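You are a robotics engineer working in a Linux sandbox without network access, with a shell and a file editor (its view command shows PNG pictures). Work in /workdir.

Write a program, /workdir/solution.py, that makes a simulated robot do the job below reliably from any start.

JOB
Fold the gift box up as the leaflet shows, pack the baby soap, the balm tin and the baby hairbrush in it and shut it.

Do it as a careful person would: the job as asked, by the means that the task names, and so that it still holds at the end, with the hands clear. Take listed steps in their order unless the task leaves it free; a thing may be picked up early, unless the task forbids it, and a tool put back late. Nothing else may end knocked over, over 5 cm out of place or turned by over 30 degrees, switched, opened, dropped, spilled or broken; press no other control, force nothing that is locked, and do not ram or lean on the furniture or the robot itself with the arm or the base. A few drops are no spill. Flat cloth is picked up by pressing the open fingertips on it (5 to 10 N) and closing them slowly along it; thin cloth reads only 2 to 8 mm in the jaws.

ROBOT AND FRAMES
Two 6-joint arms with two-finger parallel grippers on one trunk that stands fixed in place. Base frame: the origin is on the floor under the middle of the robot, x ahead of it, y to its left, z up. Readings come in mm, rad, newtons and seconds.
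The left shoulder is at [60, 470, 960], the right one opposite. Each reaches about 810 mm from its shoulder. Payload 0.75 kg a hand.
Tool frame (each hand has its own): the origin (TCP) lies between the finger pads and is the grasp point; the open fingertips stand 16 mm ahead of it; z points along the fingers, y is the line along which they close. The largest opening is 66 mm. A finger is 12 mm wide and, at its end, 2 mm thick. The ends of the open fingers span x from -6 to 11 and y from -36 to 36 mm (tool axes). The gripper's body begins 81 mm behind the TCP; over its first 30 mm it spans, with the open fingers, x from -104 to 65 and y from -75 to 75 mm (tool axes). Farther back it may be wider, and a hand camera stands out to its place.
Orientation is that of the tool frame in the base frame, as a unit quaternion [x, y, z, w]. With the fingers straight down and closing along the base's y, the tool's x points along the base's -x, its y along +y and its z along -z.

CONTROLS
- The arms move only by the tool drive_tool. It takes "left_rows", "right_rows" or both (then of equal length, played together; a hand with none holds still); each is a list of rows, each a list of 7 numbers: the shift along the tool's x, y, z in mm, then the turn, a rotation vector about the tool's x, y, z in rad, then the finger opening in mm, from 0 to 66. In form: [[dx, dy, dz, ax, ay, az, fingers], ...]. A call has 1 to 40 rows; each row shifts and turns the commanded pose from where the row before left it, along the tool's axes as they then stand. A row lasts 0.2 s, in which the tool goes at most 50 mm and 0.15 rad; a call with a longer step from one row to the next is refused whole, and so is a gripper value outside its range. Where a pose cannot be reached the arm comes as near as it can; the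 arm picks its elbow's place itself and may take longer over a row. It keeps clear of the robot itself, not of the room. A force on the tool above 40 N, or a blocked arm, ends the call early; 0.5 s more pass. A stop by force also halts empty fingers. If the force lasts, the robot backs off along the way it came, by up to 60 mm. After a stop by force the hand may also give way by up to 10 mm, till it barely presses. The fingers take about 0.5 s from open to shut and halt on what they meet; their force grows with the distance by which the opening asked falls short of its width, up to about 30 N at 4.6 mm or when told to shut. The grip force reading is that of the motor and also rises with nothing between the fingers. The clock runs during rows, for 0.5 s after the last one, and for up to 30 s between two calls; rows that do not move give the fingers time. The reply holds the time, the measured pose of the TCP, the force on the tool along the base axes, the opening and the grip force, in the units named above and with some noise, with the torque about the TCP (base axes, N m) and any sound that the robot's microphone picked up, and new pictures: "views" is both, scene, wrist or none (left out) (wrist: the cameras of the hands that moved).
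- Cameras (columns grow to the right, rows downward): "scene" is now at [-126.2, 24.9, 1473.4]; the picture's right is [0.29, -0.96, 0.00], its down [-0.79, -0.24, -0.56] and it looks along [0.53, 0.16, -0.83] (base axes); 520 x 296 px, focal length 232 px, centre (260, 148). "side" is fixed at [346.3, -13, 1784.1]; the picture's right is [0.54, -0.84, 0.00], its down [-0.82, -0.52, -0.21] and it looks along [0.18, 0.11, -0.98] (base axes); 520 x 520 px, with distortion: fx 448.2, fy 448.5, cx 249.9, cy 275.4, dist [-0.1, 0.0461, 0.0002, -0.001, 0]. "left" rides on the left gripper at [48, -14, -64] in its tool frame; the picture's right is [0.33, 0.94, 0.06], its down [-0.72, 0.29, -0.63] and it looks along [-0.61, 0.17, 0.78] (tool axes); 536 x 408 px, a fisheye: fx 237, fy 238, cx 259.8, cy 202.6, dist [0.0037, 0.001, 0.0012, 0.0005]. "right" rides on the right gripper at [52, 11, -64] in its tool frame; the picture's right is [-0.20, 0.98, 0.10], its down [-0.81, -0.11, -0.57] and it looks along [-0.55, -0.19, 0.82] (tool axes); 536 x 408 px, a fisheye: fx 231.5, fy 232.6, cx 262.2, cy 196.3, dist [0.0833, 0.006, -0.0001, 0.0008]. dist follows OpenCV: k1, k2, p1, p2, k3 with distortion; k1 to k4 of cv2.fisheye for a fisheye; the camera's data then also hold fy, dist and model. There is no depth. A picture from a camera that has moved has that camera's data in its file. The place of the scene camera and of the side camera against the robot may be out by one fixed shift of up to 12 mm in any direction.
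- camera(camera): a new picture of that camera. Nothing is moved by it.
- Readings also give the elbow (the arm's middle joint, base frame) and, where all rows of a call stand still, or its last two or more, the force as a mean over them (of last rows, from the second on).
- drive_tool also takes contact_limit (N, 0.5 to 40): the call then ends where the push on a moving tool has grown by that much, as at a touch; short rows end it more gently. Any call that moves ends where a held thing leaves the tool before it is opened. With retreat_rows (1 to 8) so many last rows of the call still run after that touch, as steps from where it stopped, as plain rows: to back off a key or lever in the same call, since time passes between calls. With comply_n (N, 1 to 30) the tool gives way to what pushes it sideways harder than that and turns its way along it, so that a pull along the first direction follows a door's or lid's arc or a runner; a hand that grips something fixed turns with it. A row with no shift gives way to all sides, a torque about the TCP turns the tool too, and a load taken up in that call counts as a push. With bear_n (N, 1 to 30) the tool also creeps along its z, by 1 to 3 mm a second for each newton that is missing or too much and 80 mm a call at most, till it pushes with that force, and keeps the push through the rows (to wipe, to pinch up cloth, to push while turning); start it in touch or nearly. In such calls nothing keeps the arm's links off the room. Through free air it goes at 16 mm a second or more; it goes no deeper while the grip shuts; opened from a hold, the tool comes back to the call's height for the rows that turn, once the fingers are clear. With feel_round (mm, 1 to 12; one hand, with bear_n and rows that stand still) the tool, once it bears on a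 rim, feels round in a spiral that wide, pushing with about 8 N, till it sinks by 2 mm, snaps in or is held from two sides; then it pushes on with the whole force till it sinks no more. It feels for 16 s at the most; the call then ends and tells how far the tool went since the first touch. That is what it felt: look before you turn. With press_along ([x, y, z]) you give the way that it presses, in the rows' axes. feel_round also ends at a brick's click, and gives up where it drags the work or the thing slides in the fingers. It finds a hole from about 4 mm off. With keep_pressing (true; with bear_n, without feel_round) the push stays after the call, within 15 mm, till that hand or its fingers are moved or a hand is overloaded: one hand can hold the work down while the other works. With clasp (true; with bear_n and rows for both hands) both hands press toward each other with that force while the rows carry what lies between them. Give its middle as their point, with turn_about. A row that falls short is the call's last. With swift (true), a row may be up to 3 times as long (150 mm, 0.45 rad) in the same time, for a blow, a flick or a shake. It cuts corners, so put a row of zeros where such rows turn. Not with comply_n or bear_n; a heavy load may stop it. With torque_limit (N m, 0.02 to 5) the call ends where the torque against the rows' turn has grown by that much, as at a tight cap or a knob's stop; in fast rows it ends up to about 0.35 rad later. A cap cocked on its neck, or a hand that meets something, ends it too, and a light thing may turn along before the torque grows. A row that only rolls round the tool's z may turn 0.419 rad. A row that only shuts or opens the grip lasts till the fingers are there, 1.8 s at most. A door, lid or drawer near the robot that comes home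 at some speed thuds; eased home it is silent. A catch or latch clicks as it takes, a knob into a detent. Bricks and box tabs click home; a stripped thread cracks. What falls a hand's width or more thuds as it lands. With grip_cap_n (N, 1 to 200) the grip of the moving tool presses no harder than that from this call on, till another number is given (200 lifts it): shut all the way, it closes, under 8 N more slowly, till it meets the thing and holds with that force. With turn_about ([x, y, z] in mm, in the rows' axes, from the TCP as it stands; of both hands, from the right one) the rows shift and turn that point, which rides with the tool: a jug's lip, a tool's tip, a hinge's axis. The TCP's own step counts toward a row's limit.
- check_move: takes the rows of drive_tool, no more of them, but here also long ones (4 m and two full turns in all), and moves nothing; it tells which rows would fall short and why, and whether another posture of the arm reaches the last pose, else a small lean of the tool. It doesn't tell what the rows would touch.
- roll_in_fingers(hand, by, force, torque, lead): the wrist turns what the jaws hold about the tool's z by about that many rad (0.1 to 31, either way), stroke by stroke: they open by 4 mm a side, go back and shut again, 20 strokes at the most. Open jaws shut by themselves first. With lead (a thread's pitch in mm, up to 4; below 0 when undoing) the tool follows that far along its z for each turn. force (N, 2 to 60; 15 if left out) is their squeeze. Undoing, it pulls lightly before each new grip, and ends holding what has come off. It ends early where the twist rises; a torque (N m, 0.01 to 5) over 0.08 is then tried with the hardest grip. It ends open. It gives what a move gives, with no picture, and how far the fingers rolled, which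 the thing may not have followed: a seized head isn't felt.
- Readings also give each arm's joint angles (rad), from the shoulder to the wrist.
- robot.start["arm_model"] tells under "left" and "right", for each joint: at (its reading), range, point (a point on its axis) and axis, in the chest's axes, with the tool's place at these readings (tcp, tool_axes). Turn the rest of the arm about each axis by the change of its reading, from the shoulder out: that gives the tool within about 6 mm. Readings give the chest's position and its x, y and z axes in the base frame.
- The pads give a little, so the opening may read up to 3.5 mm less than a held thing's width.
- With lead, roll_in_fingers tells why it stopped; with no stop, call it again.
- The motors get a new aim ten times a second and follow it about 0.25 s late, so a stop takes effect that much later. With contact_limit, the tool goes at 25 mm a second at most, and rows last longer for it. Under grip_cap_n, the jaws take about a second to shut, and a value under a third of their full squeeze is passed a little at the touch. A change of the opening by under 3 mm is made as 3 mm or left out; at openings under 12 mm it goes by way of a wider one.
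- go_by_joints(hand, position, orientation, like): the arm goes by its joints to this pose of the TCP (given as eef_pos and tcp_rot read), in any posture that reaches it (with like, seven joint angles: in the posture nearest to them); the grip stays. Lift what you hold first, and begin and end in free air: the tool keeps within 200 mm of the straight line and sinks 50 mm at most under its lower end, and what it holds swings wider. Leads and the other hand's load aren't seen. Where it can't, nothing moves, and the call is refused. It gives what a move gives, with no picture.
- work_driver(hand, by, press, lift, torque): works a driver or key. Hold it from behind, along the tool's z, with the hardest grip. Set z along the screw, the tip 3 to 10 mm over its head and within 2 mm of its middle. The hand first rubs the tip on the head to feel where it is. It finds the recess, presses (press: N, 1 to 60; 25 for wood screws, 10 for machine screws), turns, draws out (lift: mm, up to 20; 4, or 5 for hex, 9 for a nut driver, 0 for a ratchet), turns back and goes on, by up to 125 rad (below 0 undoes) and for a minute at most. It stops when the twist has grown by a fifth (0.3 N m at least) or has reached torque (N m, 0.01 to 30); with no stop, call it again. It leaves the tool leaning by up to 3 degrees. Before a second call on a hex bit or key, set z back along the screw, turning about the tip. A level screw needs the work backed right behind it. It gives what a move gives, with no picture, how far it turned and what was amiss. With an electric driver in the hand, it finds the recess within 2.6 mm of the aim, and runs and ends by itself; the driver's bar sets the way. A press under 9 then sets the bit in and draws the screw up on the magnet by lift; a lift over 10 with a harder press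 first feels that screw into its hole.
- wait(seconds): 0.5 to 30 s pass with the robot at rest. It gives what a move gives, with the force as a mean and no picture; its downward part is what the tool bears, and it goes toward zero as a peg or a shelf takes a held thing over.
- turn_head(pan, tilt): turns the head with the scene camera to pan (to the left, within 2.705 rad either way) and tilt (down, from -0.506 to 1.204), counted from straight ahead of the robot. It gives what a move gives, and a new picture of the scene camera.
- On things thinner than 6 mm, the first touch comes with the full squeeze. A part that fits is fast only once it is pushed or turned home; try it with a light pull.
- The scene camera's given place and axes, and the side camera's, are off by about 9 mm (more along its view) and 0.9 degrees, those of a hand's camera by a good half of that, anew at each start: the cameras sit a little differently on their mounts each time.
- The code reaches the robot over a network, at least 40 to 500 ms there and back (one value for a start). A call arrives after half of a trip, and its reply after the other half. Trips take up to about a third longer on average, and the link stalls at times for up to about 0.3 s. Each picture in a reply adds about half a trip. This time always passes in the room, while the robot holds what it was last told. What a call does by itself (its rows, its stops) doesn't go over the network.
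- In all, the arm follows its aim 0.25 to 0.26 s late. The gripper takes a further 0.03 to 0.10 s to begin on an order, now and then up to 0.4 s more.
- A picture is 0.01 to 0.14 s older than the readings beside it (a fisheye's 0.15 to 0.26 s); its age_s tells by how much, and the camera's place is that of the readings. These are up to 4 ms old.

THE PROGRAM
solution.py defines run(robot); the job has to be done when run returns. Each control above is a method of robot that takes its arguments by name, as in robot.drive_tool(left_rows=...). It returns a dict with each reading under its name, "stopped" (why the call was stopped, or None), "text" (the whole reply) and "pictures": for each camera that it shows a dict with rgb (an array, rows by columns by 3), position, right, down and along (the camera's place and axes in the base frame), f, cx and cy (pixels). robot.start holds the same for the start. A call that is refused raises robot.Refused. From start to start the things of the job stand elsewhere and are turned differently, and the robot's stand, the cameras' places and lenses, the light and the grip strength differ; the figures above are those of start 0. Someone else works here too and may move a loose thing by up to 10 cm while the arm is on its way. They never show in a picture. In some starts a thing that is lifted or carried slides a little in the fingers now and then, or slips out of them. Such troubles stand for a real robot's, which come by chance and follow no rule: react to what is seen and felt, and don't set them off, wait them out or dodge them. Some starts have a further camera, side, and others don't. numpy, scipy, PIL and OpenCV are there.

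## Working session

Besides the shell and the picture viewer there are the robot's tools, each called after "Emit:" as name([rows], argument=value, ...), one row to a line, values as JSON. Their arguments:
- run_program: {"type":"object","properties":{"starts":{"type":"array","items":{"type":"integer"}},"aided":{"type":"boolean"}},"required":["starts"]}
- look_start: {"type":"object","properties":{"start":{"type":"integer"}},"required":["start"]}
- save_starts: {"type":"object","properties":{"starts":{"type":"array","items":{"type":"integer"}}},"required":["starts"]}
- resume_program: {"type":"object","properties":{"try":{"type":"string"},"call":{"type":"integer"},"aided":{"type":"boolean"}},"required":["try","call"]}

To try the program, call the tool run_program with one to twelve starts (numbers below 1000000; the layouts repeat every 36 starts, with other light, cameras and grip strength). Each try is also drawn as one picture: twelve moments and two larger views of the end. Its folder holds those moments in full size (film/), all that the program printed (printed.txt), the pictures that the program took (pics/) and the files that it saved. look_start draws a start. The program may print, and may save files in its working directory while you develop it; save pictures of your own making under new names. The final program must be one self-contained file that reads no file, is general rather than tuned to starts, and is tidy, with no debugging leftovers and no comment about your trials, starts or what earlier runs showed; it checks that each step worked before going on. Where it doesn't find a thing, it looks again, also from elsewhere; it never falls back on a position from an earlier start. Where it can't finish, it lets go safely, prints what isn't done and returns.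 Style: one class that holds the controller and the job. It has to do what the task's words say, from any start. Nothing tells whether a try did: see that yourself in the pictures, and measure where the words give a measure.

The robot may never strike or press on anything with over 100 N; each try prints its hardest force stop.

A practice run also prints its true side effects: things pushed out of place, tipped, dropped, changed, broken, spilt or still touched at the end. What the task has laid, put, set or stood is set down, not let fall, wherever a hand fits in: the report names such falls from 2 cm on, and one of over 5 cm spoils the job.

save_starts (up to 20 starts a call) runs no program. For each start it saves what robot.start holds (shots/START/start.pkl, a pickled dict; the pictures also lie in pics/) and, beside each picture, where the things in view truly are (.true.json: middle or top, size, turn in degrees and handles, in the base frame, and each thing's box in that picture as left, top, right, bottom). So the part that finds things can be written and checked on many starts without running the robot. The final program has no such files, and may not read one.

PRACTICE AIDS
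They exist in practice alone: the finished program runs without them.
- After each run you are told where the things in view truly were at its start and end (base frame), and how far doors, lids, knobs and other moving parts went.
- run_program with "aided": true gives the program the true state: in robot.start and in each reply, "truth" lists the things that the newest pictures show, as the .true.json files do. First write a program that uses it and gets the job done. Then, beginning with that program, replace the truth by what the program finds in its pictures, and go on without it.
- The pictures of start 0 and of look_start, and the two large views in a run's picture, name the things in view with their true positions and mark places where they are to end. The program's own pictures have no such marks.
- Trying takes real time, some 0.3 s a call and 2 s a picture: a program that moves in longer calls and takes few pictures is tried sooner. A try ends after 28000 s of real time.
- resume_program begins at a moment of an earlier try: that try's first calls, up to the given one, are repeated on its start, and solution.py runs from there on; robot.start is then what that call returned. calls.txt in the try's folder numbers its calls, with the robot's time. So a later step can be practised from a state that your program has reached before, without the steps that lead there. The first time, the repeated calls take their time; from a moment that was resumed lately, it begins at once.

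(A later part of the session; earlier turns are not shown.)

```bash
cd /workdir && ls && cat mk2.sh && wc -l src/* && cat src/a_geom.py
```

```text
cal.py
dev.py
dev2.py
dry.py
e1.py
e10.py
e11.py
e12.py
e2.py
e3.py
e4.py
e5.py
e6.py
e7.py
e8.py
e9.py
kin.py
lib0.py
mk.sh
mk2.sh
out.txt
pics
pr.sh
runs
shots
show.py
solution.py
src
start0
tmp
vis.py
x.py
x2.py
cat src/a_geom.py src/c_ctrl.py src/e_fold.py src/g_pack.py src/aid.py $1 > solution.py
  260 src/a_geom.py
   55 src/aid.py
  271 src/c_ctrl.py
  241 src/e_fold.py
   46 src/g_pack.py
  873 total
"""Folds a roll-end gift box, packs three things in it and shuts it, with two soft arms.

Lengths are in mm, forces in N and hinge angles in degrees. The box frame has its origin in
the middle of the box's floor, y toward the lid and z up.
"""
from collections import namedtuple
from itertools import product

import cv2
import numpy as np
from scipy.ndimage import map_coordinates
from scipy.optimize import least_squares
from scipy.spatial import cKDTree
from scipy.spatial.distance import cdist
from scipy.spatial.transform import Rotation

X, Y, Z = np.eye(3)
ZERO = np.zeros(3)

# The arms.
ARMS = ("left", "right")
OTHER = {"left": "right", "right": "left"}
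MIRROR = {"left": -1.0, "right": 1.0}
SHOULDER = {"left": np.array([60.0, 470, 960]), "right": np.array([60.0, -470, 960])}
UPPER_ARM, FOREARM, HAND, CRANK = np.hypot(300, 59.55), 300.0, 199.74, np.arctan2(59.55, 300)
JOINT_LOW = np.array([-1.6, -1.2, 0.55, -2.3, 0.25, -2.9])    # off the stops and the singular postures
JOINT_HIGH = np.array([1.9, 1.17, 2.9, 2.3, 2.1, 2.9])
STIFFNESS = np.array([70, 265, 270, 80, 90, 40]) * 1e3        # N mm per rad
LAG = np.r_[np.zeros(6), 0, -21, -14, -45, -94, 0, 0.5, 15, 7, 2.2, 3.8, 1.6, np.zeros(6)] * 1e-3   # see lag_terms
LAG_SPREAD = np.r_[[8e3] * 3, [20] * 3, 0, 5, 5, 40, 30, 0, 1.5, 4, 3, 2, 2, 2, 1.5, [3] * 5] * 1e-3
WORK_PLACE = np.array([400.0, 0, 800])
PARKED = np.array([0.25, -0.55, 2.0, 0.0, 1.6, 0.0])
TIP = np.array([3.5, 0.0, 16.0])                              # between the fingers' ends, tool frame
PLATE_EDGE, PLATE_TOP = 195.0, 835.0                          # the plate that carries the arms

# Where the fingertips are to be, how the hand is turned and opened, and how it pushes there.
Way = namedtuple("Way", "tip rot grip push", defaults=(0.0, ZERO))
Panel = namedtuple("Panel", "parent hinge axis outline")
Thing = namedtuple("Thing", "centre heading size")


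def mirrored(outline):
    return [(-x, y) for x, y in outline[::-1]]


def whole(half):
    return half + mirrored(half)


# The blank.
CARD, WALL = 3.0, 49.0
SIDE = [(86.5, -88.2), (135.5, -88.2), (135.5, 88.2), (86.5, 88.2)]
FRONT_EAR = [(90.5, -147.3), (123.5, -147.3), (133.6, -127.4), (133.6, -88.2), (90.5, -88.2)]
BACK_EAR = [(90.5, 88.2), (133.6, 88.2), (133.6, 126.1), (123.5, 146.1), (90.5, 146.1)]
WING = [(82, 147.5), (96.6, 153.7), (108.8, 167.3), (122.8, 192.9), (122.8, 292.6), (82, 309)]
PANELS = {
    "floor": Panel(None, None, None, whole([(86.5, -91.6), (86.5, 91.5)])),
    "left side": Panel("floor", -86.5 * X, Y, mirrored(SIDE)),
    "right side": Panel("floor", 86.5 * X, -Y, SIDE),
    "left front ear": Panel("left side", -88.2 * Y, -X, mirrored(FRONT_EAR)),
    "right front ear": Panel("right side", -88.2 * Y, -X, FRONT_EAR),
    "left back ear": Panel("left side", 88.2 * Y, X, mirrored(BACK_EAR)),
    "right back ear": Panel("right side", 88.2 * Y, X, BACK_EAR),
    "front wall": Panel("floor", -91.6 * Y, -X, whole([(87.5, -140.7), (87.5, -91.6)])),
    "wall top": Panel("front wall", -140.7 * Y, -X, whole([(84, -147.5), (84, -140.7)])),
    "inner wall": Panel("wall top", -147.5 * Y, -X, whole(
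        [(29.8, -193.6), (31.8, -196.5), (63.3, -196.5), (65.3, -193.6), (80.8, -193.6), (83.6, -147.5)])),
    "back wall": Panel("floor", 91.5 * Y, X, whole([(87.5, 91.5), (87.5, 140.5)])),
    "lid": Panel("back wall", 140.5 * Y, X, whole([(82, 140.5), (82, 315.9)])),
    "left wing": Panel("lid", -82 * X, Y, mirrored(WING)),
    "right wing": Panel("lid", 82 * X, -Y, WING),
    "flap": Panel("lid", 313.8 * Y, X, whole([(77.8, 313.8), (65.1, 356)])),
}


def unit(v):
    return v / (np.linalg.norm(v, axis=-1, keepdims=True) + 1e-12)


def spin(axis, angle):
    """Rotation matrices about a unit axis, for one angle in rad or an array of them."""
    k = np.array([[0, -axis[2], axis[1]], [axis[2], 0, -axis[0]], [-axis[1], axis[0], 0]])
    angle = np.asarray(angle)[..., None, None]
    return np.eye(3) + np.sin(angle) * k + (1 - np.cos(angle)) * (k @ k)


def turn(axis, degrees):
    return spin(axis, np.radians(degrees))


def rotvec(matrix):
    return Rotation.from_matrix(matrix).as_rotvec()


def bearing(v):
    return np.degrees(np.arctan2(v[1], v[0]))


def pointing(heading, lean=0.0, sway=0.0, roll=0.0):
    """Fingers down, with their ends leant toward a heading and swayed to its left, rolled about themselves."""
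    return turn(Z, heading) @ turn(Y, -lean) @ turn(X, sway) @ turn(Z, roll) @ np.diag([-1.0, 1, -1])


def forward(arm, q):
    """TCP, tool axes, joint places and joint axes for joint angles q of shape (..., 6)."""
    m, q = MIRROR[arm], np.moveaxis(q, -1, 0)
    waist = spin(Z, m * q[0])
    elbow = SHOULDER[arm] + (waist @ spin(Y, q[1] + CRANK))[..., 2] * UPPER_ARM
    fore = waist @ spin(Y, q[1] + q[2]) @ spin(Z, m * q[3])
    wrist = elbow + fore[..., 2] * FOREARM
    rot = fore @ spin(Y, q[4]) @ spin(Z, m * q[5])
    shoulder = np.broadcast_to(SHOULDER[arm], wrist.shape)
    places = np.stack([shoulder, shoulder, elbow, wrist, wrist, wrist], -2)
    axes = np.stack([m * waist[..., 2], waist[..., 1], waist[..., 1],
                     m * fore[..., 2], fore[..., 1], m * rot[..., 2]], -2)
    return wrist + rot[..., 2] * HAND, rot, places, axes


def inverse(arm, tcp, rot):
    """Joint angles, elbow up and wrist bent down; a pose out of reach gives a straight elbow."""
    m, d = MIRROR[arm], tcp - rot[..., 2] * HAND - SHOULDER[arm]
    span = np.linalg.norm(d, axis=-1)
    waist, slope = np.arctan2(d[..., 1], d[..., 0]), np.arccos(d[..., 2] / span)
    upper = slope - np.arccos(np.clip((UPPER_ARM ** 2 + span ** 2 - FOREARM ** 2) / (2 * UPPER_ARM * span), -1, 1))
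    fore = slope + np.arccos(np.clip((FOREARM ** 2 + span ** 2 - UPPER_ARM ** 2) / (2 * FOREARM * span), -1, 1))
    w = np.swapaxes(spin(Z, waist) @ spin(Y, fore), -1, -2) @ rot
    return np.stack([m * waist, upper - CRANK, fore - upper + CRANK, m * np.arctan2(w[..., 1, 2], w[..., 0, 2]),
                     np.arccos(np.clip(w[..., 2, 2], -1, 1)), m * np.arctan2(w[..., 2, 1], -w[..., 2, 0])], -1)


def lag_terms(arm, q, sense):
    """How the joints' lag depends on an error in the commanded pose, on sag, on friction and on a local rest."""
    tcp, _, places, axes = forward(arm, q)
    jacobian = np.hstack([np.cross(axes, WORK_PLACE - places), axes]).T
    masses = np.array([0.3 * places[1] + 0.7 * places[2], (places[2] + places[3]) / 2, (places[3] + tcp) / 2])
    moments = -np.cross(axes[:, None], masses - places[:, None])[..., 2] / 1000
    weight = (moments * [[0, 0, 0], [1, 1, 1], [0, 1, 1], [0, 0, 1], [0, 0, 1], [0, 0, 0]]).sum(1)
    return np.hstack([np.linalg.inv(jacobian), np.diag(weight), np.diag(sense), np.eye(6)])


def hand_balls():
    """Balls that cover a hand: x, y, z, radius, and the share of the opening by which y grows."""
    balls = [(3.5 - 0.07 * d, s * (0.8 + 0.2 * d), 16 - d, 3.5 + 0.27 * d, s / 2)
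             for d in (8, 20, 36, 56, 80) for s in (-1, 1)]
    balls += [(-7, s * 20, -92, 27, s / 2) for s in (-1, 1)]
    balls += [(-7, y, -100, 30, 0) for y in (-36, 0, 36)]
    balls += [(-82, 0, -104, 31, 0), (-50, 0, -112, 22, 0), (52, 0, -74, 27, 0),
              (0, 0, -135, 38, 0), (0, 0, -190, 38, 0)]
    return np.array(balls)


HAND_BALLS = hand_balls()
FINGER_BALLS = 8                                              # the first balls, which may touch the work
FOREARM_BALLS = np.linspace(0.15, 1, 6)[:, None]
RADII = np.r_[HAND_BALLS[:, 3], np.full(len(FOREARM_BALLS), 38.0)]


def arm_balls(arm, q, grip=66.0):
    """The middles of the balls that cover a hand and its forearm."""
    tcp, rot, places, _ = forward(arm, q)
    local = HAND_BALLS[:, :3] + np.asarray(grip)[..., None, None] * HAND_BALLS[:, 4:] * Y
    elbow, wrist = places[..., 2:3, :], places[..., 3:4, :]
    hand = tcp[..., None, :] + local @ np.swapaxes(rot, -1, -2)
    return np.concatenate([hand, wrist + FOREARM_BALLS * (elbow - wrist)], -2)


def panel_frames(pose, angles):
    """For each panel the rotation and shift that take its flat outline to where it now is."""
    frames = {"floor": (spin(Z, pose[3]), np.array(pose[:3], float))}
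    for name, panel in list(PANELS.items())[1:]:
        rot, shift = frames[panel.parent]
        fold = turn(panel.axis, angles.get(name, 0.0))
        frames[name] = (rot @ fold, shift + rot @ (panel.hinge - fold @ panel.hinge))
    return frames


def card_distance(points, frames):
    """Distance from points to the nearest of these panels, each taken as a rectangle."""
    nearest = np.full(points.shape[:-1], np.inf)
    for name, (rot, shift) in frames.items():
        outline = np.pad(PANELS[name].outline, ((0, 0), (0, 1)))
        local = (points - shift) @ rot
        nearest = np.minimum(nearest, np.linalg.norm(local - np.clip(local, outline.min(0), outline.max(0)), axis=-1))
    return nearest


class Setback(Exception):
    """A step did not go as planned."""


def shifted(way, by):
    return way._replace(tip=way.tip + by)


def overhang(rot):
    """How far the lowest corner of a fingertip lies below the middle of its inner edge."""
    return 4.85 * abs(rot[2, 0]) + 1.56 * abs(rot[2, 1])


def finger_section(rot, up, height):
    """The corners of the shut fingers' section at this height over their tip, from the tip."""
    corners = np.array(list(product((-4.85, 4.85), (-1.56, 1.56), (0,)))) @ rot.T
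    edges = np.array(list(product((-0.349, 0.209), (-0.416, 0.416), (-1,)))) @ rot.T
    return corners + edges * np.maximum((height - corners @ up) / np.maximum(edges @ up, 0.1), 0)[:, None]


def outline_of(thing):
    """Points all over the top of a loose thing."""
    grid = np.array(list(product(np.linspace(-0.5, 0.5, 7), (-0.5, 0, 0.5), (0.5,))))
    return thing.centre + (grid * thing.size) @ turn(Z, thing.heading).T


def crowding(room):
    """The cost of having only so much room."""
    return np.where(room > 3, (np.maximum(30 - room, 0) / 8) ** 2, np.inf)


HOLD_POSTURES = np.array(list(product((0, 15, 27, 36, 44, 52), (-30, -15, 0, 15, 30), range(-135, 136, 45)))).T
HOLD_TURNS = pointing(0, *HOLD_POSTURES)
HOLD_COSTS = (HOLD_POSTURES[0] / 35) ** 2 + (HOLD_POSTURES[1] / 30) ** 2 + (HOLD_POSTURES[2] / 150) ** 2
ANY_POSTURES = np.array([(heading, lean, 0, roll) for lean in (0, 15, 27, 36, 44) for roll in range(0, 360, 45)
                         for heading in range(0, 360, 30 if lean else 360)]).T
ANY_TURNS, ANY_COSTS = pointing(*ANY_POSTURES), (ANY_POSTURES[1] / 25) ** 2
DRAG_FORCE = 19.0

# A finger's way round the crease of a panel that starts flat on the table.
Fold = namedtuple("Fold", "hinge out width torque rot")
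CREASE_TORQUE = 1.2                                           # N mm for each mm of crease
FOLD_GRIP = 34.0
# Middle of the crease, way out, width, length of the crease, places along the edge, spots to hold.
FLAT_FOLDS = {
    "left side": (-86.5 * X, -X, 49, 176, [-70, -35, 0, 35, 70], list(product((-20, 15, 45), range(-70, 71, 35)))),
    "right side": (86.5 * X, X, 49, 176, [-70, -35, 0, 35, 70], list(product((20, -15, -45), range(-70, 71, 35)))),
    "front wall": (-91.6 * Y, -Y, 102, 175, [-15, 0, 15], list(product((-30, 0, 30), (-20, 10, 40)))),
    "left wing": (-82 * X + 243 * Y, -X, 40.8, 162, [-38, 0, 38], list(product((20, 50), range(180, 301, 30)))),
    "right wing": (82 * X + 243 * Y, X, 40.8, 162, [-38, 0, 38], list(product((-20, -50), range(180, 301, 30)))),
    "flap": (313.8 * Y, Y, 42.2, 156, [-35, 0, 35], list(product((-35, 0, 35), (200, 225)))),
}


def on_arc(fold, angle, radius, thrust=0.0, bending=1.0, lift=0.0, press=0.0):
    """The way that has the outer finger at this angle and radius, thrusting at the crease and bending it."""
    c, s = np.cos(np.radians(angle)), np.sin(np.radians(angle))
    radial, ahead = c * fold.out + s * Z, c * Z - s * fold.out
    outward = fold.rot[:, 1] * np.sign(fold.rot[:, 1] @ fold.out)
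    height = overhang(fold.rot) - c * CARD / 2 + lift
    return Way(fold.hinge + radius * radial + height * Z - outward * FOLD_GRIP / 2, fold.rot, FOLD_GRIP,
               bending * fold.torque / radius * ahead - thrust * radial - press * Z)



Jaws = namedtuple("Jaws", "crease out rot")


def astride(jaws, heel, tilt, opening):
    """The way that has one finger on the card, so far out from a crease, and the other raised by a tilt."""
    raised = turn(np.cross(jaws.out, Z), tilt)
    rot = raised @ jaws.rot
    return Way(jaws.crease + heel * jaws.out + (CARD / 2 + overhang(rot)) * Z + opening / 2 * raised @ jaws.out,
               rot, opening)
```

```bash
cd /workdir && cat src/c_ctrl.py
```

```text
class GiftBoxJob:
    """The controller of the two arms, and the job."""

    def __init__(self, robot):
        self.robot, self.reading = robot, robot.start
        self.offsets = {arm: np.zeros(6) for arm in ARMS}     # true joint angles less the read ones
        self.shift = {arm: np.zeros(3) for arm in ARMS}       # true place of the arm less the stated one
        self.lag = {arm: LAG.copy() for arm in ARMS}
        self.lag_doubt = {arm: np.diag(LAG_SPREAD ** 2) for arm in ARMS}
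        self.grip = {arm: float(np.clip(self.reading[arm + "_grip_width"], 0, 66)) for arm in ARMS}
        self.aim, self.push, self.trim, self.sense, self.command = {}, {}, {}, {}, {}
        for arm in ARMS:
            self.take_over(arm)
        self.pose = None                                      # the box: x, y, z and yaw in rad
        self.angles = {name: 0.0 for name in PANELS}
        self.things = {}
        self.leaflet = np.zeros((0, 3))

    # ---- Where the arms are

    def joints(self, arm):
        return np.delete(np.array(self.reading[arm + "_joint angles"], float), 2)

    def take_over(self, arm):
        """Go on from where the arm is measured to be."""
        self.aim[arm], self.push[arm] = self.joints(arm), ZERO
        self.trim[arm], self.sense[arm] = np.zeros(6), np.zeros(6)
        self.forget_lag(arm, np.r_[:6, 18:24])
        self.command[arm] = forward(arm, self.aim[arm] + self.lead(arm))[:2]

    def forget_lag(self, arm, terms):
        doubt = self.lag_doubt[arm]
        self.lag[arm][terms] = doubt[terms] = doubt[:, terms] = 0
        doubt[terms, terms] = LAG_SPREAD[terms] ** 2

    def lead(self, arm):
        return lag_terms(arm, self.aim[arm], self.sense[arm]) @ self.lag[arm]

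    def learn_lag(self, arm):
        """A Kalman step on how far the joints, at rest in free air, are from their aim."""
        terms, doubt = lag_terms(arm, self.aim[arm], self.sense[arm]), self.lag_doubt[arm]
        noise = 0.001 + LAG[12:18] * (1 - abs(self.sense[arm]))
        gain = doubt @ terms.T @ np.linalg.inv(terms @ doubt @ terms.T + np.diag(noise ** 2))
        self.lag[arm] += gain @ (self.aim[arm] + self.trim[arm] - self.joints(arm))
        self.lag_doubt[arm] = doubt - gain @ terms @ doubt

    def fingertips(self, arm, q=None):
        """The true place of the fingertips and the true tool axes, now or at read joint angles q."""
        tcp, rot, _, _ = forward(arm, (self.joints(arm) if q is None else q) + self.offsets[arm])
        return tcp + rot @ TIP + self.shift[arm], rot

    def solve(self, arm, tip, rot):
        return inverse(arm, tip - rot @ TIP - self.shift[arm], rot) - self.offsets[arm]

    def in_room(self, way):
        rot = spin(Z, self.pose[3])
        return Way(self.pose[:3] + rot @ way.tip, rot @ way.rot, way.grip, rot @ way.push)

    def in_box(self, point):
        return (point - self.pose[:3]) @ spin(Z, self.pose[3])

    def tip_in_box(self, arm):
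        return self.in_box(self.fingertips(arm)[0])

    # ---- Driving the soft joints

    def drive(self, steps, **options):
        """Play steps (joint angles, opening, push, trim), leading each joint by its load and its friction."""
        count = max(len(s) for s in steps.values()) + 2       # the last rows stand still
        for first in range(0, count, 40):
            rows = {arm + "_rows": [self.row(arm, *s[min(i, len(s) - 1)]) for i in range(first, min(count, first + 40))]
                    for arm, s in steps.items()}
            self.reading = self.robot.drive_tool(**rows, **options)
            if self.reading["stopped"]:
                for arm in ARMS:
                    if arm in steps or arm + " hand" in self.reading["stopped"]:
                        self.take_over(arm)
                raise Setback(self.reading["stopped"])
            if "out of reach" in self.reading["text"]:
                for arm in steps:
                    self.take_over(arm)
                raise Setback("a pose was out of reach")

    def row(self, arm, q, grip, push, trim):
        tcp, rot, places, axes = forward(arm, q)
        load = np.cross(axes, tcp + rot @ TIP - places) @ push / STIFFNESS
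        stuck = self.sense[arm] * (push[2] > -8)              # under a firm press, friction lasts only as long as motion
        self.sense[arm] = np.clip(stuck + (q - self.aim[arm]) / 0.0015, -1, 1)
        self.aim[arm], self.grip[arm], self.push[arm], self.trim[arm] = q, grip, push, trim
        tcp, rot, _, _ = forward(arm, q + load + trim + self.lead(arm))
        place, axes = self.command[arm]
        step, twist = (tcp - place) @ axes, rotvec(axes.T @ rot)
        step, twist = step / max(1, np.linalg.norm(step) / 49.5), twist / max(1, np.linalg.norm(twist) / 0.149)
        self.command[arm] = place + axes @ step, axes @ Rotation.from_rotvec(twist).as_matrix()
        return [*map(float, step), *map(float, twist), float(np.clip(grip, 0, 66))]

    def move(self, ways, pace=25.0, keep_trim=False, **options):
        """Take one hand, or both in step, in straight lines through ways given in the box frame."""
        last = {arm: Way(*self.fingertips(arm, self.aim[arm]), push=self.push[arm]) for arm in ways}
        steps = {arm: [] for arm in ways}
        for goals in zip(*ways.values()):
            goals = dict(zip(ways, map(self.in_room, goals)))
            twists = {arm: rotvec(last[arm].rot.T @ way.rot) for arm, way in goals.items()}
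            count = int(np.ceil(max(max(np.linalg.norm(way.tip - last[arm].tip) / pace, np.linalg.norm(twists[arm]) / 0.08,
                                        np.linalg.norm(way.push - last[arm].push) / 4, 1) for arm, way in goals.items())))
            for (arm, way), t in product(goals.items(), np.arange(1, count + 1) / count):
                tip, rot, _, push = last[arm]
                q = self.solve(arm, tip + t * (way.tip - tip), rot @ Rotation.from_rotvec(t * twists[arm]).as_matrix())
                steps[arm].append((q, way.grip, push + t * (way.push - push)))
            last = goals
        for arm, path in steps.items():
            fade = np.linspace(1, float(keep_trim), len(path) + 1)[1:]
            steps[arm] = [(*step, share * self.trim[arm]) for step, share in zip(path, fade)]
        self.drive(steps, **options)

    def miss(self, arm):
        """From where the fingertips are meant to be to where they are, along the box's axes."""
        return (self.fingertips(arm)[0] - self.fingertips(arm, self.aim[arm])[0]) @ spin(Z, self.pose[3])

    def settle(self, arm, within=1.2, tries=3):
        """In free air: learn how the joints lag, and make up for it."""
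        for left in range(tries, -1, -1):
            self.learn_lag(arm)
            if not left or np.linalg.norm(self.miss(arm)) < within:
                return
            lag = self.aim[arm] - self.joints(arm)
            self.sense[arm] = np.where(abs(lag) > 0.001, np.sign(lag), self.sense[arm])
            self.drive({arm: [(self.aim[arm], self.grip[arm], self.push[arm], self.trim[arm])]})

    def track(self, arm, ways, pace=5.0):
        """Follow ways against a load that is not known well, trimming the joints by their lag after each."""
        for way in ways:
            self.move({arm: [way]}, pace, keep_trim=True)
            self.trim[arm] = np.clip(self.trim[arm] + 0.7 * (self.aim[arm] - self.joints(arm)), -0.05, 0.05)

    # ---- Choosing postures and routes

    def balls(self, arm, q, grip):
        return arm_balls(arm, q + self.offsets[arm], grip) + self.shift[arm]

    def clearance(self, balls, panels=(), touching=True):
        """Room between each ball and the table, the robot's plate, the leaflet, loose things and these panels."""
        over = np.stack([balls[..., 0] - PLATE_EDGE, balls[..., 2] - PLATE_TOP], -1)
        room = np.linalg.norm(np.maximum(over, 0), axis=-1) + np.minimum(over.max(-1), 0)
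        clutter = np.vstack([self.leaflet] + [outline_of(thing) for thing in self.things.values()])
        if len(clutter):
            room = np.minimum(room, cKDTree(clutter).query(balls, distance_upper_bound=90)[0])
        frames = panel_frames(self.pose, self.angles)
        work = np.minimum(balls[..., 2] - self.pose[2], card_distance(balls, {name: frames[name] for name in panels}))
        if touching:
            work[..., :FINGER_BALLS] += 25
        return np.minimum(room, work) - RADII

    def standing(self, but=()):
        """The panels that are off the table, but for these and what hangs on them."""
        frames, names, skipped = panel_frames(self.pose, self.angles), [], set(but)
        for name, panel in PANELS.items():
            if panel.parent in skipped:
                skipped.add(name)
            if name not in skipped and frames[name][0][2, 2] < 0.99:
                names.append(name)
        return names

    def rate(self, arm, options, panels):
        """(cost, option, joint angles) for those options (own cost, ways, details) that an arm can do, best first."""
        if not options:
            return []
        rot = spin(Z, self.pose[3])
        tips = np.array([[way.tip for way in option[1]] for option in options]) @ rot.T + self.pose[:3]
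        q = self.solve(arm, tips, rot @ np.array([[way.rot for way in option[1]] for option in options]))
        spare = np.minimum(q - JOINT_LOW, JOINT_HIGH - q).min((1, 2))
        able = np.flatnonzero((spare > 0) & (abs(np.diff(q, axis=1)).max((1, 2), initial=0) < 2))
        if not len(able):
            return []
        balls = self.balls(arm, q[able], [[way.grip for way in options[i][1]] for i in able])
        room = self.clearance(balls, panels).min((1, 2))
        costs = np.array([options[i][0] for i in able]) + crowding(room) + 40 * np.maximum(0.15 - spare[able], 0)
        return [(costs[i], options[able[i]], q[able[i]]) for i in np.argsort(costs) if np.isfinite(costs[i])]

    def choose(self, options, panels=(), arms=ARMS):
        """The best arm and option for a step that one hand does alone."""
        best = [(*rated[0][:2], arm) for arm in arms if (rated := self.rate(arm, options, panels))]
        if not best:
            raise Setback("out of reach")
        _, option, arm = min(best, key=lambda b: b[0])
        return arm, option

    def side_axes(self, side):
        """The way up a side wall from its crease, and the way in from its face."""
        rot = turn(PANELS[side].axis, self.angles[side])
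        return rot @ unit(PANELS[side].hinge), rot @ Z

    def holds(self, arm, spots, propped=None):
        """Options for pressing shut fingers on one of these spots, moved over to prop a side wall if one is named."""
        options = []
        for spot in spots:
            heading = bearing(np.r_[spot, 0] - self.in_box(SHOULDER[arm]))
            rots = turn(Z, heading) @ HOLD_TURNS
            for rot, cost in zip(rots, HOLD_COSTS):
                tip = np.array([*spot, CARD / 2 + overhang(rot)])
                if propped:
                    up, inward = self.side_axes(propped)
                    section = tip + finger_section(rot, up, WALL - tip[2]) - PANELS[propped].hinge
                    tip[0] -= ((section @ inward).min() - CARD / 2) / inward[0]
                if not propped or abs(tip[0]) < 78:
                    options.append((cost, [Way(tip + 70 * Z, rot), Way(tip, rot)], None))
        return options

    def pair(self, options, spots, moving, strain=None, propped=None):
        """The best (cost, working arm, its option, the other's hold) for a step that moves a panel."""
        best = (np.inf,)
        for arm in ARMS:
            works = self.rate(arm, options, self.standing(but=[moving]))
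            holds = works and self.rate(OTHER[arm], self.holds(OTHER[arm], spots, propped),
                                        [name for name in self.standing() if name != propped])
            if not holds:
                continue
            hold_costs = np.array([hold[0] for hold in holds])
            hold_spots = np.array([hold[1][1][1].tip for hold in holds])
            hold_balls = arm_balls(OTHER[arm], np.array([hold[2][1] for hold in holds])).reshape(-1, 3)
            for cost, option, q in works[:30]:
                if cost + hold_costs[0] >= best[0]:
                    break
                gaps = (cdist(hold_balls, arm_balls(arm, q).reshape(-1, 3)) - np.tile(RADII, len(q))).min(1)
                total = cost + hold_costs + crowding(1.5 * (gaps.reshape(-1, len(RADII)) - RADII).min(1) - 9)
                if strain:
                    total += strain(option[2], hold_spots)
                if total.min() < best[0]:
                    best = (total.min(), arm, option[2], holds[total.argmin()][1][1])
        return best

    def route(self, arm, stops):
        path, last = [], self.aim[arm]
        for q in stops:
            tcp, rot, _, _ = forward(arm, np.linspace(last, q, 11))
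            fastest = max(np.linalg.norm(np.diff(tcp, axis=0), axis=1).max() / 40,
                          np.linalg.norm(rotvec(np.swapaxes(rot[:-1], 1, 2) @ rot[1:]), axis=1).max() / 0.135)
            path += list(np.linspace(last, q, int(max(10 * fastest, abs(q - last).max() / 0.2)) + 2)[1:])
            last = q

    def travel(self, arm, goal, grip=None):
        """Go through free air to joint angles, over the top or by the parking place where the direct way is tight."""
        grip = self.grip[arm] if grip is None else grip
        other = arm_balls(OTHER[arm], self.joints(OTHER[arm]))

        def raised(q, by):
            return q - [0, by, 0, 0, 0, 0]

        def room(path):
            balls = self.balls(arm, path, np.full(len(path), max(grip, self.grip[arm])))
            apart = (np.linalg.norm(arm_balls(arm, path)[:, :, None] - other, axis=-1) - RADII).min(-1) - RADII
            return np.minimum(self.clearance(balls, self.standing(), touching=False), apart).min(1)

        routes = [[goal]] + [[raised(self.aim[arm], by), *via, raised(goal, by), goal]
                             for via in ([], [PARKED]) for by in (0.15, 0.3, 0.5)] + [[PARKED, goal]]
        paths = [self.route(arm, stops) for stops in routes]
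        enough = min(35, room(np.array([self.aim[arm], goal])).min() - 3)
        path = max(paths, key=lambda p: min(room(p).min(), enough) - 0.01 * len(p))
        self.drive({arm: [(q, grip, ZERO, np.zeros(6)) for q in path]})

    def reach(self, arm, way):
        way = self.in_room(way)
        self.forget_lag(arm, np.r_[18:24])
        self.travel(arm, self.solve(arm, way.tip, way.rot), way.grip)
        self.settle(arm, within=6)

    def park(self, arm):
        if abs(self.aim[arm] - PARKED).max() > 0.05:
            self.travel(arm, PARKED)
```

```bash
cd /workdir && cat src/e_fold.py
```

```text
    # ---- Folding

    def hold_down(self, arm, hold, force):
        above, down = hold
        self.reach(arm, above)
        self.move({arm: [Way(down.tip + 7 * Z, down.rot)]})
        self.settle(arm, within=2.5)
        down = down._replace(push=-force * Z)
        self.move({arm: [down]}, pace=4)
        return down

    def here(self, arm):
        tip, rot = self.fingertips(arm)
        return Way(self.in_box(tip), spin(Z, -self.pose[3]) @ rot, self.grip[arm])

    def withdraw(self, *arms, by=70.0):
        """Ease off where the hands are, then lift them."""
        self.move({arm: [shifted(self.here(arm), lift * Z) for lift in (0, 10, by)] for arm in arms})

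    def plan_flat_fold(self, name, angle=165):
        middle, out, width, length, places, spots = FLAT_FOLDS[name]
        along, options = np.cross(Z, out), []
        for place, sway, roll in product(places, (-32, -16, 0, 16, 32), (-90, 90)):
            fold = Fold(middle + place * along, out, width, CREASE_TORQUE * length,
                        pointing(bearing(-out), 8, sway, roll))
            ways = [on_arc(fold, 0, width + 9, lift=lift) for lift in (60, 0)]
            ways += [on_arc(fold, a, width - 10) for a in (angle / 2, angle)] + [on_arc(fold, 70, width, lift=50)]
            options.append(((sway / 22) ** 2, ways, fold))
        return self.pair(options, spots, name, lambda fold, held: ((held - fold.hinge) @ along / 25) ** 2
                         + ((held - fold.hinge) @ out / 55) ** 2)

    def raise_edge(self, arm, fold, held, goal, thrust):
        """Catch a flat panel's edge with a fingertip and carry it up by friction; gives the angle reached."""
        edge, clear = fold.width - 0.5, fold.width + 8
        self.move({arm: [on_arc(fold, 0, clear, bending=0, lift=6)]})
        self.settle(arm)
        self.move({arm: [on_arc(fold, 0, clear, bending=0, press=4), on_arc(fold, 0, edge, 6, 0, press=5)]}, pace=3)
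        self.move({arm: [on_arc(fold, 0, edge, thrust, 0, press=press) for press in (7, 11, 11, 7, 4)],
                   OTHER[arm]: [held._replace(push=held.push + 0.6 * thrust * fold.out)]}, pace=3)
        self.note("edge", arm)
        caught, angle, effort = self.tip_in_box(arm), 0.0, 0.0
        for _ in range(14):
            drift = self.tip_in_box(arm) - on_arc(fold, angle, edge).tip
            ways = [on_arc(fold, a, edge, thrust, np.interp(a, (0, 18, 45), (0.35, 1.5, 1.1)) + effort)
                    for a in angle + np.array([3, 6, 9])]
            self.move({arm: [way._replace(tip=way.tip + drift) for way in ways]}, pace=4)
            lever = self.tip_in_box(arm) - caught + edge * fold.out
            if np.hypot(lever @ fold.out, lever[2]) < edge - 9 or np.linalg.norm(self.miss(arm)) > 16:
                break
            gain = np.degrees(np.arctan2(lever[2], lever @ fold.out)) - angle
            angle, effort = angle + gain, effort + np.clip((7 - gain) / 20, -0.3, 0.3)
            if angle > goal:
                break
        self.move({arm: [on_arc(fold, max(angle - 5, 12), edge, bending=0), on_arc(fold, max(angle - 10, 12), clear, bending=0)],
                   OTHER[arm]: [held]}, pace=5)
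        return angle

    def plan_pry(self, name):
        middle, out, width, _, places, _ = FLAT_FOLDS[name]
        options = []
        for place, sway, roll in product(places, (-30, -15, 0, 15, 30), (-90, 90)):
            jaws = Jaws(middle + place * np.cross(Z, out), out, pointing(bearing(-out), 0, sway, roll))
            ways = [astride(jaws, width - 64, tilt, 64) for tilt in (-6, 18, 38)]
            options.append(((sway / 15) ** 2 + (place / 70) ** 2, [shifted(ways[0], 60 * Z), *ways], jaws))
        return self.choose(options, self.standing())

    def heel(self, arm, jaws):
        """How far out from the crease the inner finger stands."""
        here = self.here(arm)
        across = here.rot[:, 1] * np.sign(here.rot[:, 1] @ jaws.out)
        return (here.tip - self.reading[arm + "_grip_width"] / 2 * across - jaws.crease) @ jaws.out

    def pry(self, name, force=26, squeeze=16):
        arm, (_, ways, jaws) = self.plan_pry(name)
        width = FLAT_FOLDS[name][2]
        self.park(OTHER[arm])
        level = astride(jaws, width + 4 - 66, -1.8, 66)
        self.reach(arm, shifted(level, 60 * Z))
        self.move({arm: [shifted(level, 6 * Z)]})
        self.settle(arm)
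        self.move({arm: [level, level._replace(push=-force * Z)]}, pace=3)
        self.note("level", arm)
        least, push = width + 1, -force * Z - 5 * jaws.out
        self.move({arm: [shifted(level, -2.5 * jaws.out)._replace(grip=least, push=-force * Z - 4 * jaws.out)] * 4}, grip_cap_n=9)
        self.note("touch %.1f" % self.reading[arm + "_grip_width"], arm)
        for tilt, cap in ((-2.8, 9), (1, 9), (9, squeeze), (20, squeeze), (38, squeeze), (18, 9)):
            way = astride(jaws, self.heel(arm, jaws), tilt, self.reading[arm + "_grip_width"])
            self.move({arm: [way._replace(grip=least, push=push)]}, pace=2, grip_cap_n=cap)
            if cap > 9: self.note("tilt %d %.1f %.0f" % (tilt, self.reading[arm + "_grip_width"], self.reading[arm + "_gripper_force"]), arm)
        self.move({arm: [self.here(arm)._replace(grip=self.reading[arm + '_grip_width'] + 5)]}, grip_cap_n=200)
        self.withdraw(arm)

    def fold_flat_panel(self, name, angle):
        _, arm, fold, hold = self.plan_flat_fold(name)
        print(_, arm, fold.hinge, fold.rot[:, 2], hold[1].tip, hold[1].rot[:, 2])
        self.park(arm)
        held = self.hold_down(OTHER[arm], hold, 19)
        self.reach(arm, on_arc(fold, 0, fold.width + 9, lift=60))
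        if not any(self.raise_edge(arm, fold, held, 38, thrust) > 28 for thrust in (12, 14)):
            raise Setback(f"the {name} keeps slipping off the finger")
        self.note("ajar", arm)
        radius = fold.width - 11
        self.move({arm: [on_arc(fold, 3, fold.width + 6, bending=0)]}, pace=8)
        self.settle(arm, tries=1)
        self.move({arm: [on_arc(fold, 5, fold.width - 6, bending=0)]}, pace=5)
        for a in np.linspace(25, angle, 8):
            self.track(arm, [on_arc(fold, a, radius)])
        self.track(arm, [on_arc(fold, angle, radius)])
        self.note("end", arm)
        self.move({arm: [on_arc(fold, a, radius, bending=max(0, (a - 90) / 80)) for a in np.linspace(angle, 70, 6)[1:]]}, pace=8)
        self.withdraw(arm, by=55)
        self.withdraw(OTHER[arm])

    def plan_ear(self, name, angle=142):
        side = PANELS[name].parent
        (up, inward), out = self.side_axes(side), unit(PANELS[name].hinge)
        crease, options = PANELS[side].hinge + PANELS[name].hinge + 29 * up, []
        sweep = np.radians(np.linspace(self.angles[name] - 18, angle, 10))
        for rot, cost in zip(ANY_TURNS, ANY_COSTS):
            ends = np.vstack([finger_section(rot, up, 18), finger_section(rot, up, -5)])
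            ways = []
            for a in sweep:
                radial, ahead = np.cos(a) * out + np.sin(a) * inward, np.cos(a) * inward - np.sin(a) * out
                tip = crease + (38 - ends.mean(0) @ radial) * radial - ((ends @ ahead).max() + CARD / 2) * ahead
                ways.append(Way(tip, rot, 0.0, 1.4 * ahead * bool(ways)))
            ways = [Way(ways[0].tip + 50 * Z, rot), *ways]
            options.append((cost, ways[:2] + ways[4::3], ways))
        return self.pair(options, [(0, -out[1] * y) for y in (35, 65)], name, propped=side)

    def fold_ear(self, name):
        _, arm, ways, hold = self.plan_ear(name)
        print(_, arm, ways[0].rot[:, 2], hold[1].tip, hold[1].rot[:, 2])
        self.park(arm)
        self.hold_down(OTHER[arm], hold, 10)
        self.reach(arm, ways[0])
        self.settle(arm, within=2.5)
        self.move({arm: ways[1:2]}, pace=15)
        self.move({arm: ways[2:-1]}, pace=7)
        self.track(arm, ways[-1:] * 2, pace=7)
        self.note("ear", arm)
        self.move({arm: [way._replace(push=ZERO) for way in ways[-2:-7:-1]]}, pace=12)
        self.withdraw(arm, by=55)
        self.withdraw(OTHER[arm])

    def plan_front_roll(self):
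        """One finger takes the inner wall up, over and down, while the other comes to back the front wall."""
        options = []
        for x, sway, roll in product((-15, 0, 15), (-32, -16, 0, 16, 32), (-90, 90)):
            def way(y, z, ahead, force, lean=20, grip=42.0):
                rot = turn(X, lean) @ pointing(90, 0, sway, roll)
                ahead = np.array([0, np.sin(ahead), np.cos(ahead)])
                return Way(np.array([x, y, z + overhang(rot)]) - 2.5 * ahead - grip / 2 * turn(X, lean) @ Y,
                           rot, grip, force * ahead)

            first = np.radians(max(self.angles["front wall"], 17))
            ways = [way(-91.6 - 101 * np.cos(a), 101 * np.sin(a) - 11, a, 2.2) for a in np.linspace(first, np.pi / 2, 5)]
            ways += [way(-91.6 + 41 * np.sin(a), WALL + 41 * np.cos(a), a + np.pi / 2, 6) for a in np.radians((25, 50, 72, 90))]
            for a, lean in zip(np.radians((105, 120, 135, 150, 165)), (18, 14, 9, 4, 0)):
                y = -84.8 + 34 * np.sin(a)
                ways.append(way(y, WALL + 34 * np.cos(a), a + np.pi / 2, 0, lean, (y + 95) / np.cos(np.radians(lean)))
                            ._replace(push=-7 * np.sin(a) * Z))
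            behind = shifted(ways[0], -12 * Y)._replace(push=ZERO)
            ways = [shifted(behind, 50 * Z), behind, *ways]
            options.append(((sway / 22) ** 2, ways[1::2], ways))
        return self.pair(options, list(product((-30, 0, 30), (10, 35, 60))), "front wall",
                         lambda _, held: (held[:, 1] / 50) ** 2 + (held[:, 0] / 40) ** 2)

    def lift_front(self):
        _, arm, fold, hold = self.plan_flat_fold("front wall", 55)
        print(_, arm, fold.hinge, fold.rot[:, 2], hold[1].tip, hold[1].rot[:, 2])
        self.park(arm)
        held = self.hold_down(OTHER[arm], hold, 16)
        self.reach(arm, on_arc(fold, 0, fold.width + 9, lift=60))
        print(self.raise_edge(arm, fold, held, 52, 9))
        self.withdraw(*ARMS)

    def roll_front(self):
        _, arm, ways, hold = self.plan_front_roll()
        print(_, arm, ways[0].rot[:, 2], hold[1].tip, hold[1].rot[:, 2])
        self.park(arm)
        self.hold_down(OTHER[arm], hold, 16)
        self.reach(arm, ways[0])
        self.move({arm: ways[1:2]})
        self.settle(arm, within=2)
        self.move({arm: ways[2:6]}, pace=8)
        for way in ways[6:]:
            self.track(arm, [way])
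            self.note("roll", arm)
        pinch = self.here(arm)._replace(grip=0.0)
        self.move({arm: [pinch._replace(tip=np.array([pinch.tip[0], -88.2, 13]))] * 5})
        self.note("pinch", arm)
        print(self.reading[arm + "_grip_width"])
        self.move({arm: [self.here(arm)._replace(grip=24.0)] * 3})
        self.withdraw(*ARMS)

    # ---- Sliding the box over the table

    def plan_stroke(self, arm, spots, step):
        """The best way to press on one of these spots and carry it along with a step of the box's pose."""
        shift, options = step[:3] @ spin(Z, self.pose[3]), []
        for cost, (above, down), _ in self.holds(arm, spots):
            tips = [spin(Z, t * step[3]) @ down.tip + t * shift for t in np.linspace(0, 1, 4)]
            pushes = DRAG_FORCE * (0.5 * unit(np.gradient(tips, axis=0)) - Z)
            ways = [above, *[Way(tip, down.rot, 0.0, push) for tip, push in zip(tips, pushes)]]
            options.append((cost + abs(down.tip[1] - spots[0][1]) / 40 + abs(down.tip[0]) / 40, ways, None))
        rated = self.rate(arm, options, self.standing())
        return rated[0][1][1] if rated else None

    def plan_slide(self, gap):
        """Strokes that take the box some of the way: of both hands, which can turn it too, else of one."""
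        flat = set(PANELS) - set(self.standing())
        ends = {"right": (("inner wall", -170), ("front wall", -116), ("floor", -30), ("floor", 40)),
                "left": (("flap", 333), ("lid", 280), ("lid", 220))}
        spots = {arm: [(x, y) for name, y in ends[arm] if name in flat for x in (0, -40)] for arm in ARMS}
        for share in (1, 0.6):
            strokes = {arm: self.plan_stroke(arm, spots[arm], share * gap) for arm in ARMS}
            if all(strokes.values()):
                return strokes
        for share, arm in product((1, 0.6, 0.3), ARMS):
            stroke = self.plan_stroke(arm, [(0, 116), (0, 0), (0, 228)], share * gap * [1, 1, 0, 0])
            if stroke:
                return {arm: stroke}
        raise Setback("the box is out of reach")

    def slide_box(self, goal):
        for _ in range(8):
            gap = (goal - self.pose) * [1, 1, 0, 1]
            if np.hypot(*gap[:2]) < 13 and abs(gap[3]) < 0.06:
                return
            strokes = self.plan_slide(gap)
            for arm in ARMS:
                self.park(arm)
            for arm, ways in strokes.items():
                self.hold_down(arm, ways[:2], DRAG_FORCE)
            self.move({arm: ways[1:2] for arm, ways in strokes.items()})
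            self.move({arm: ways[2:] for arm, ways in strokes.items()}, pace=6)
            self.note("slid", arm)
            self.withdraw(*strokes)
            self.look()
        raise Setback("the box does not slide as it should")
```

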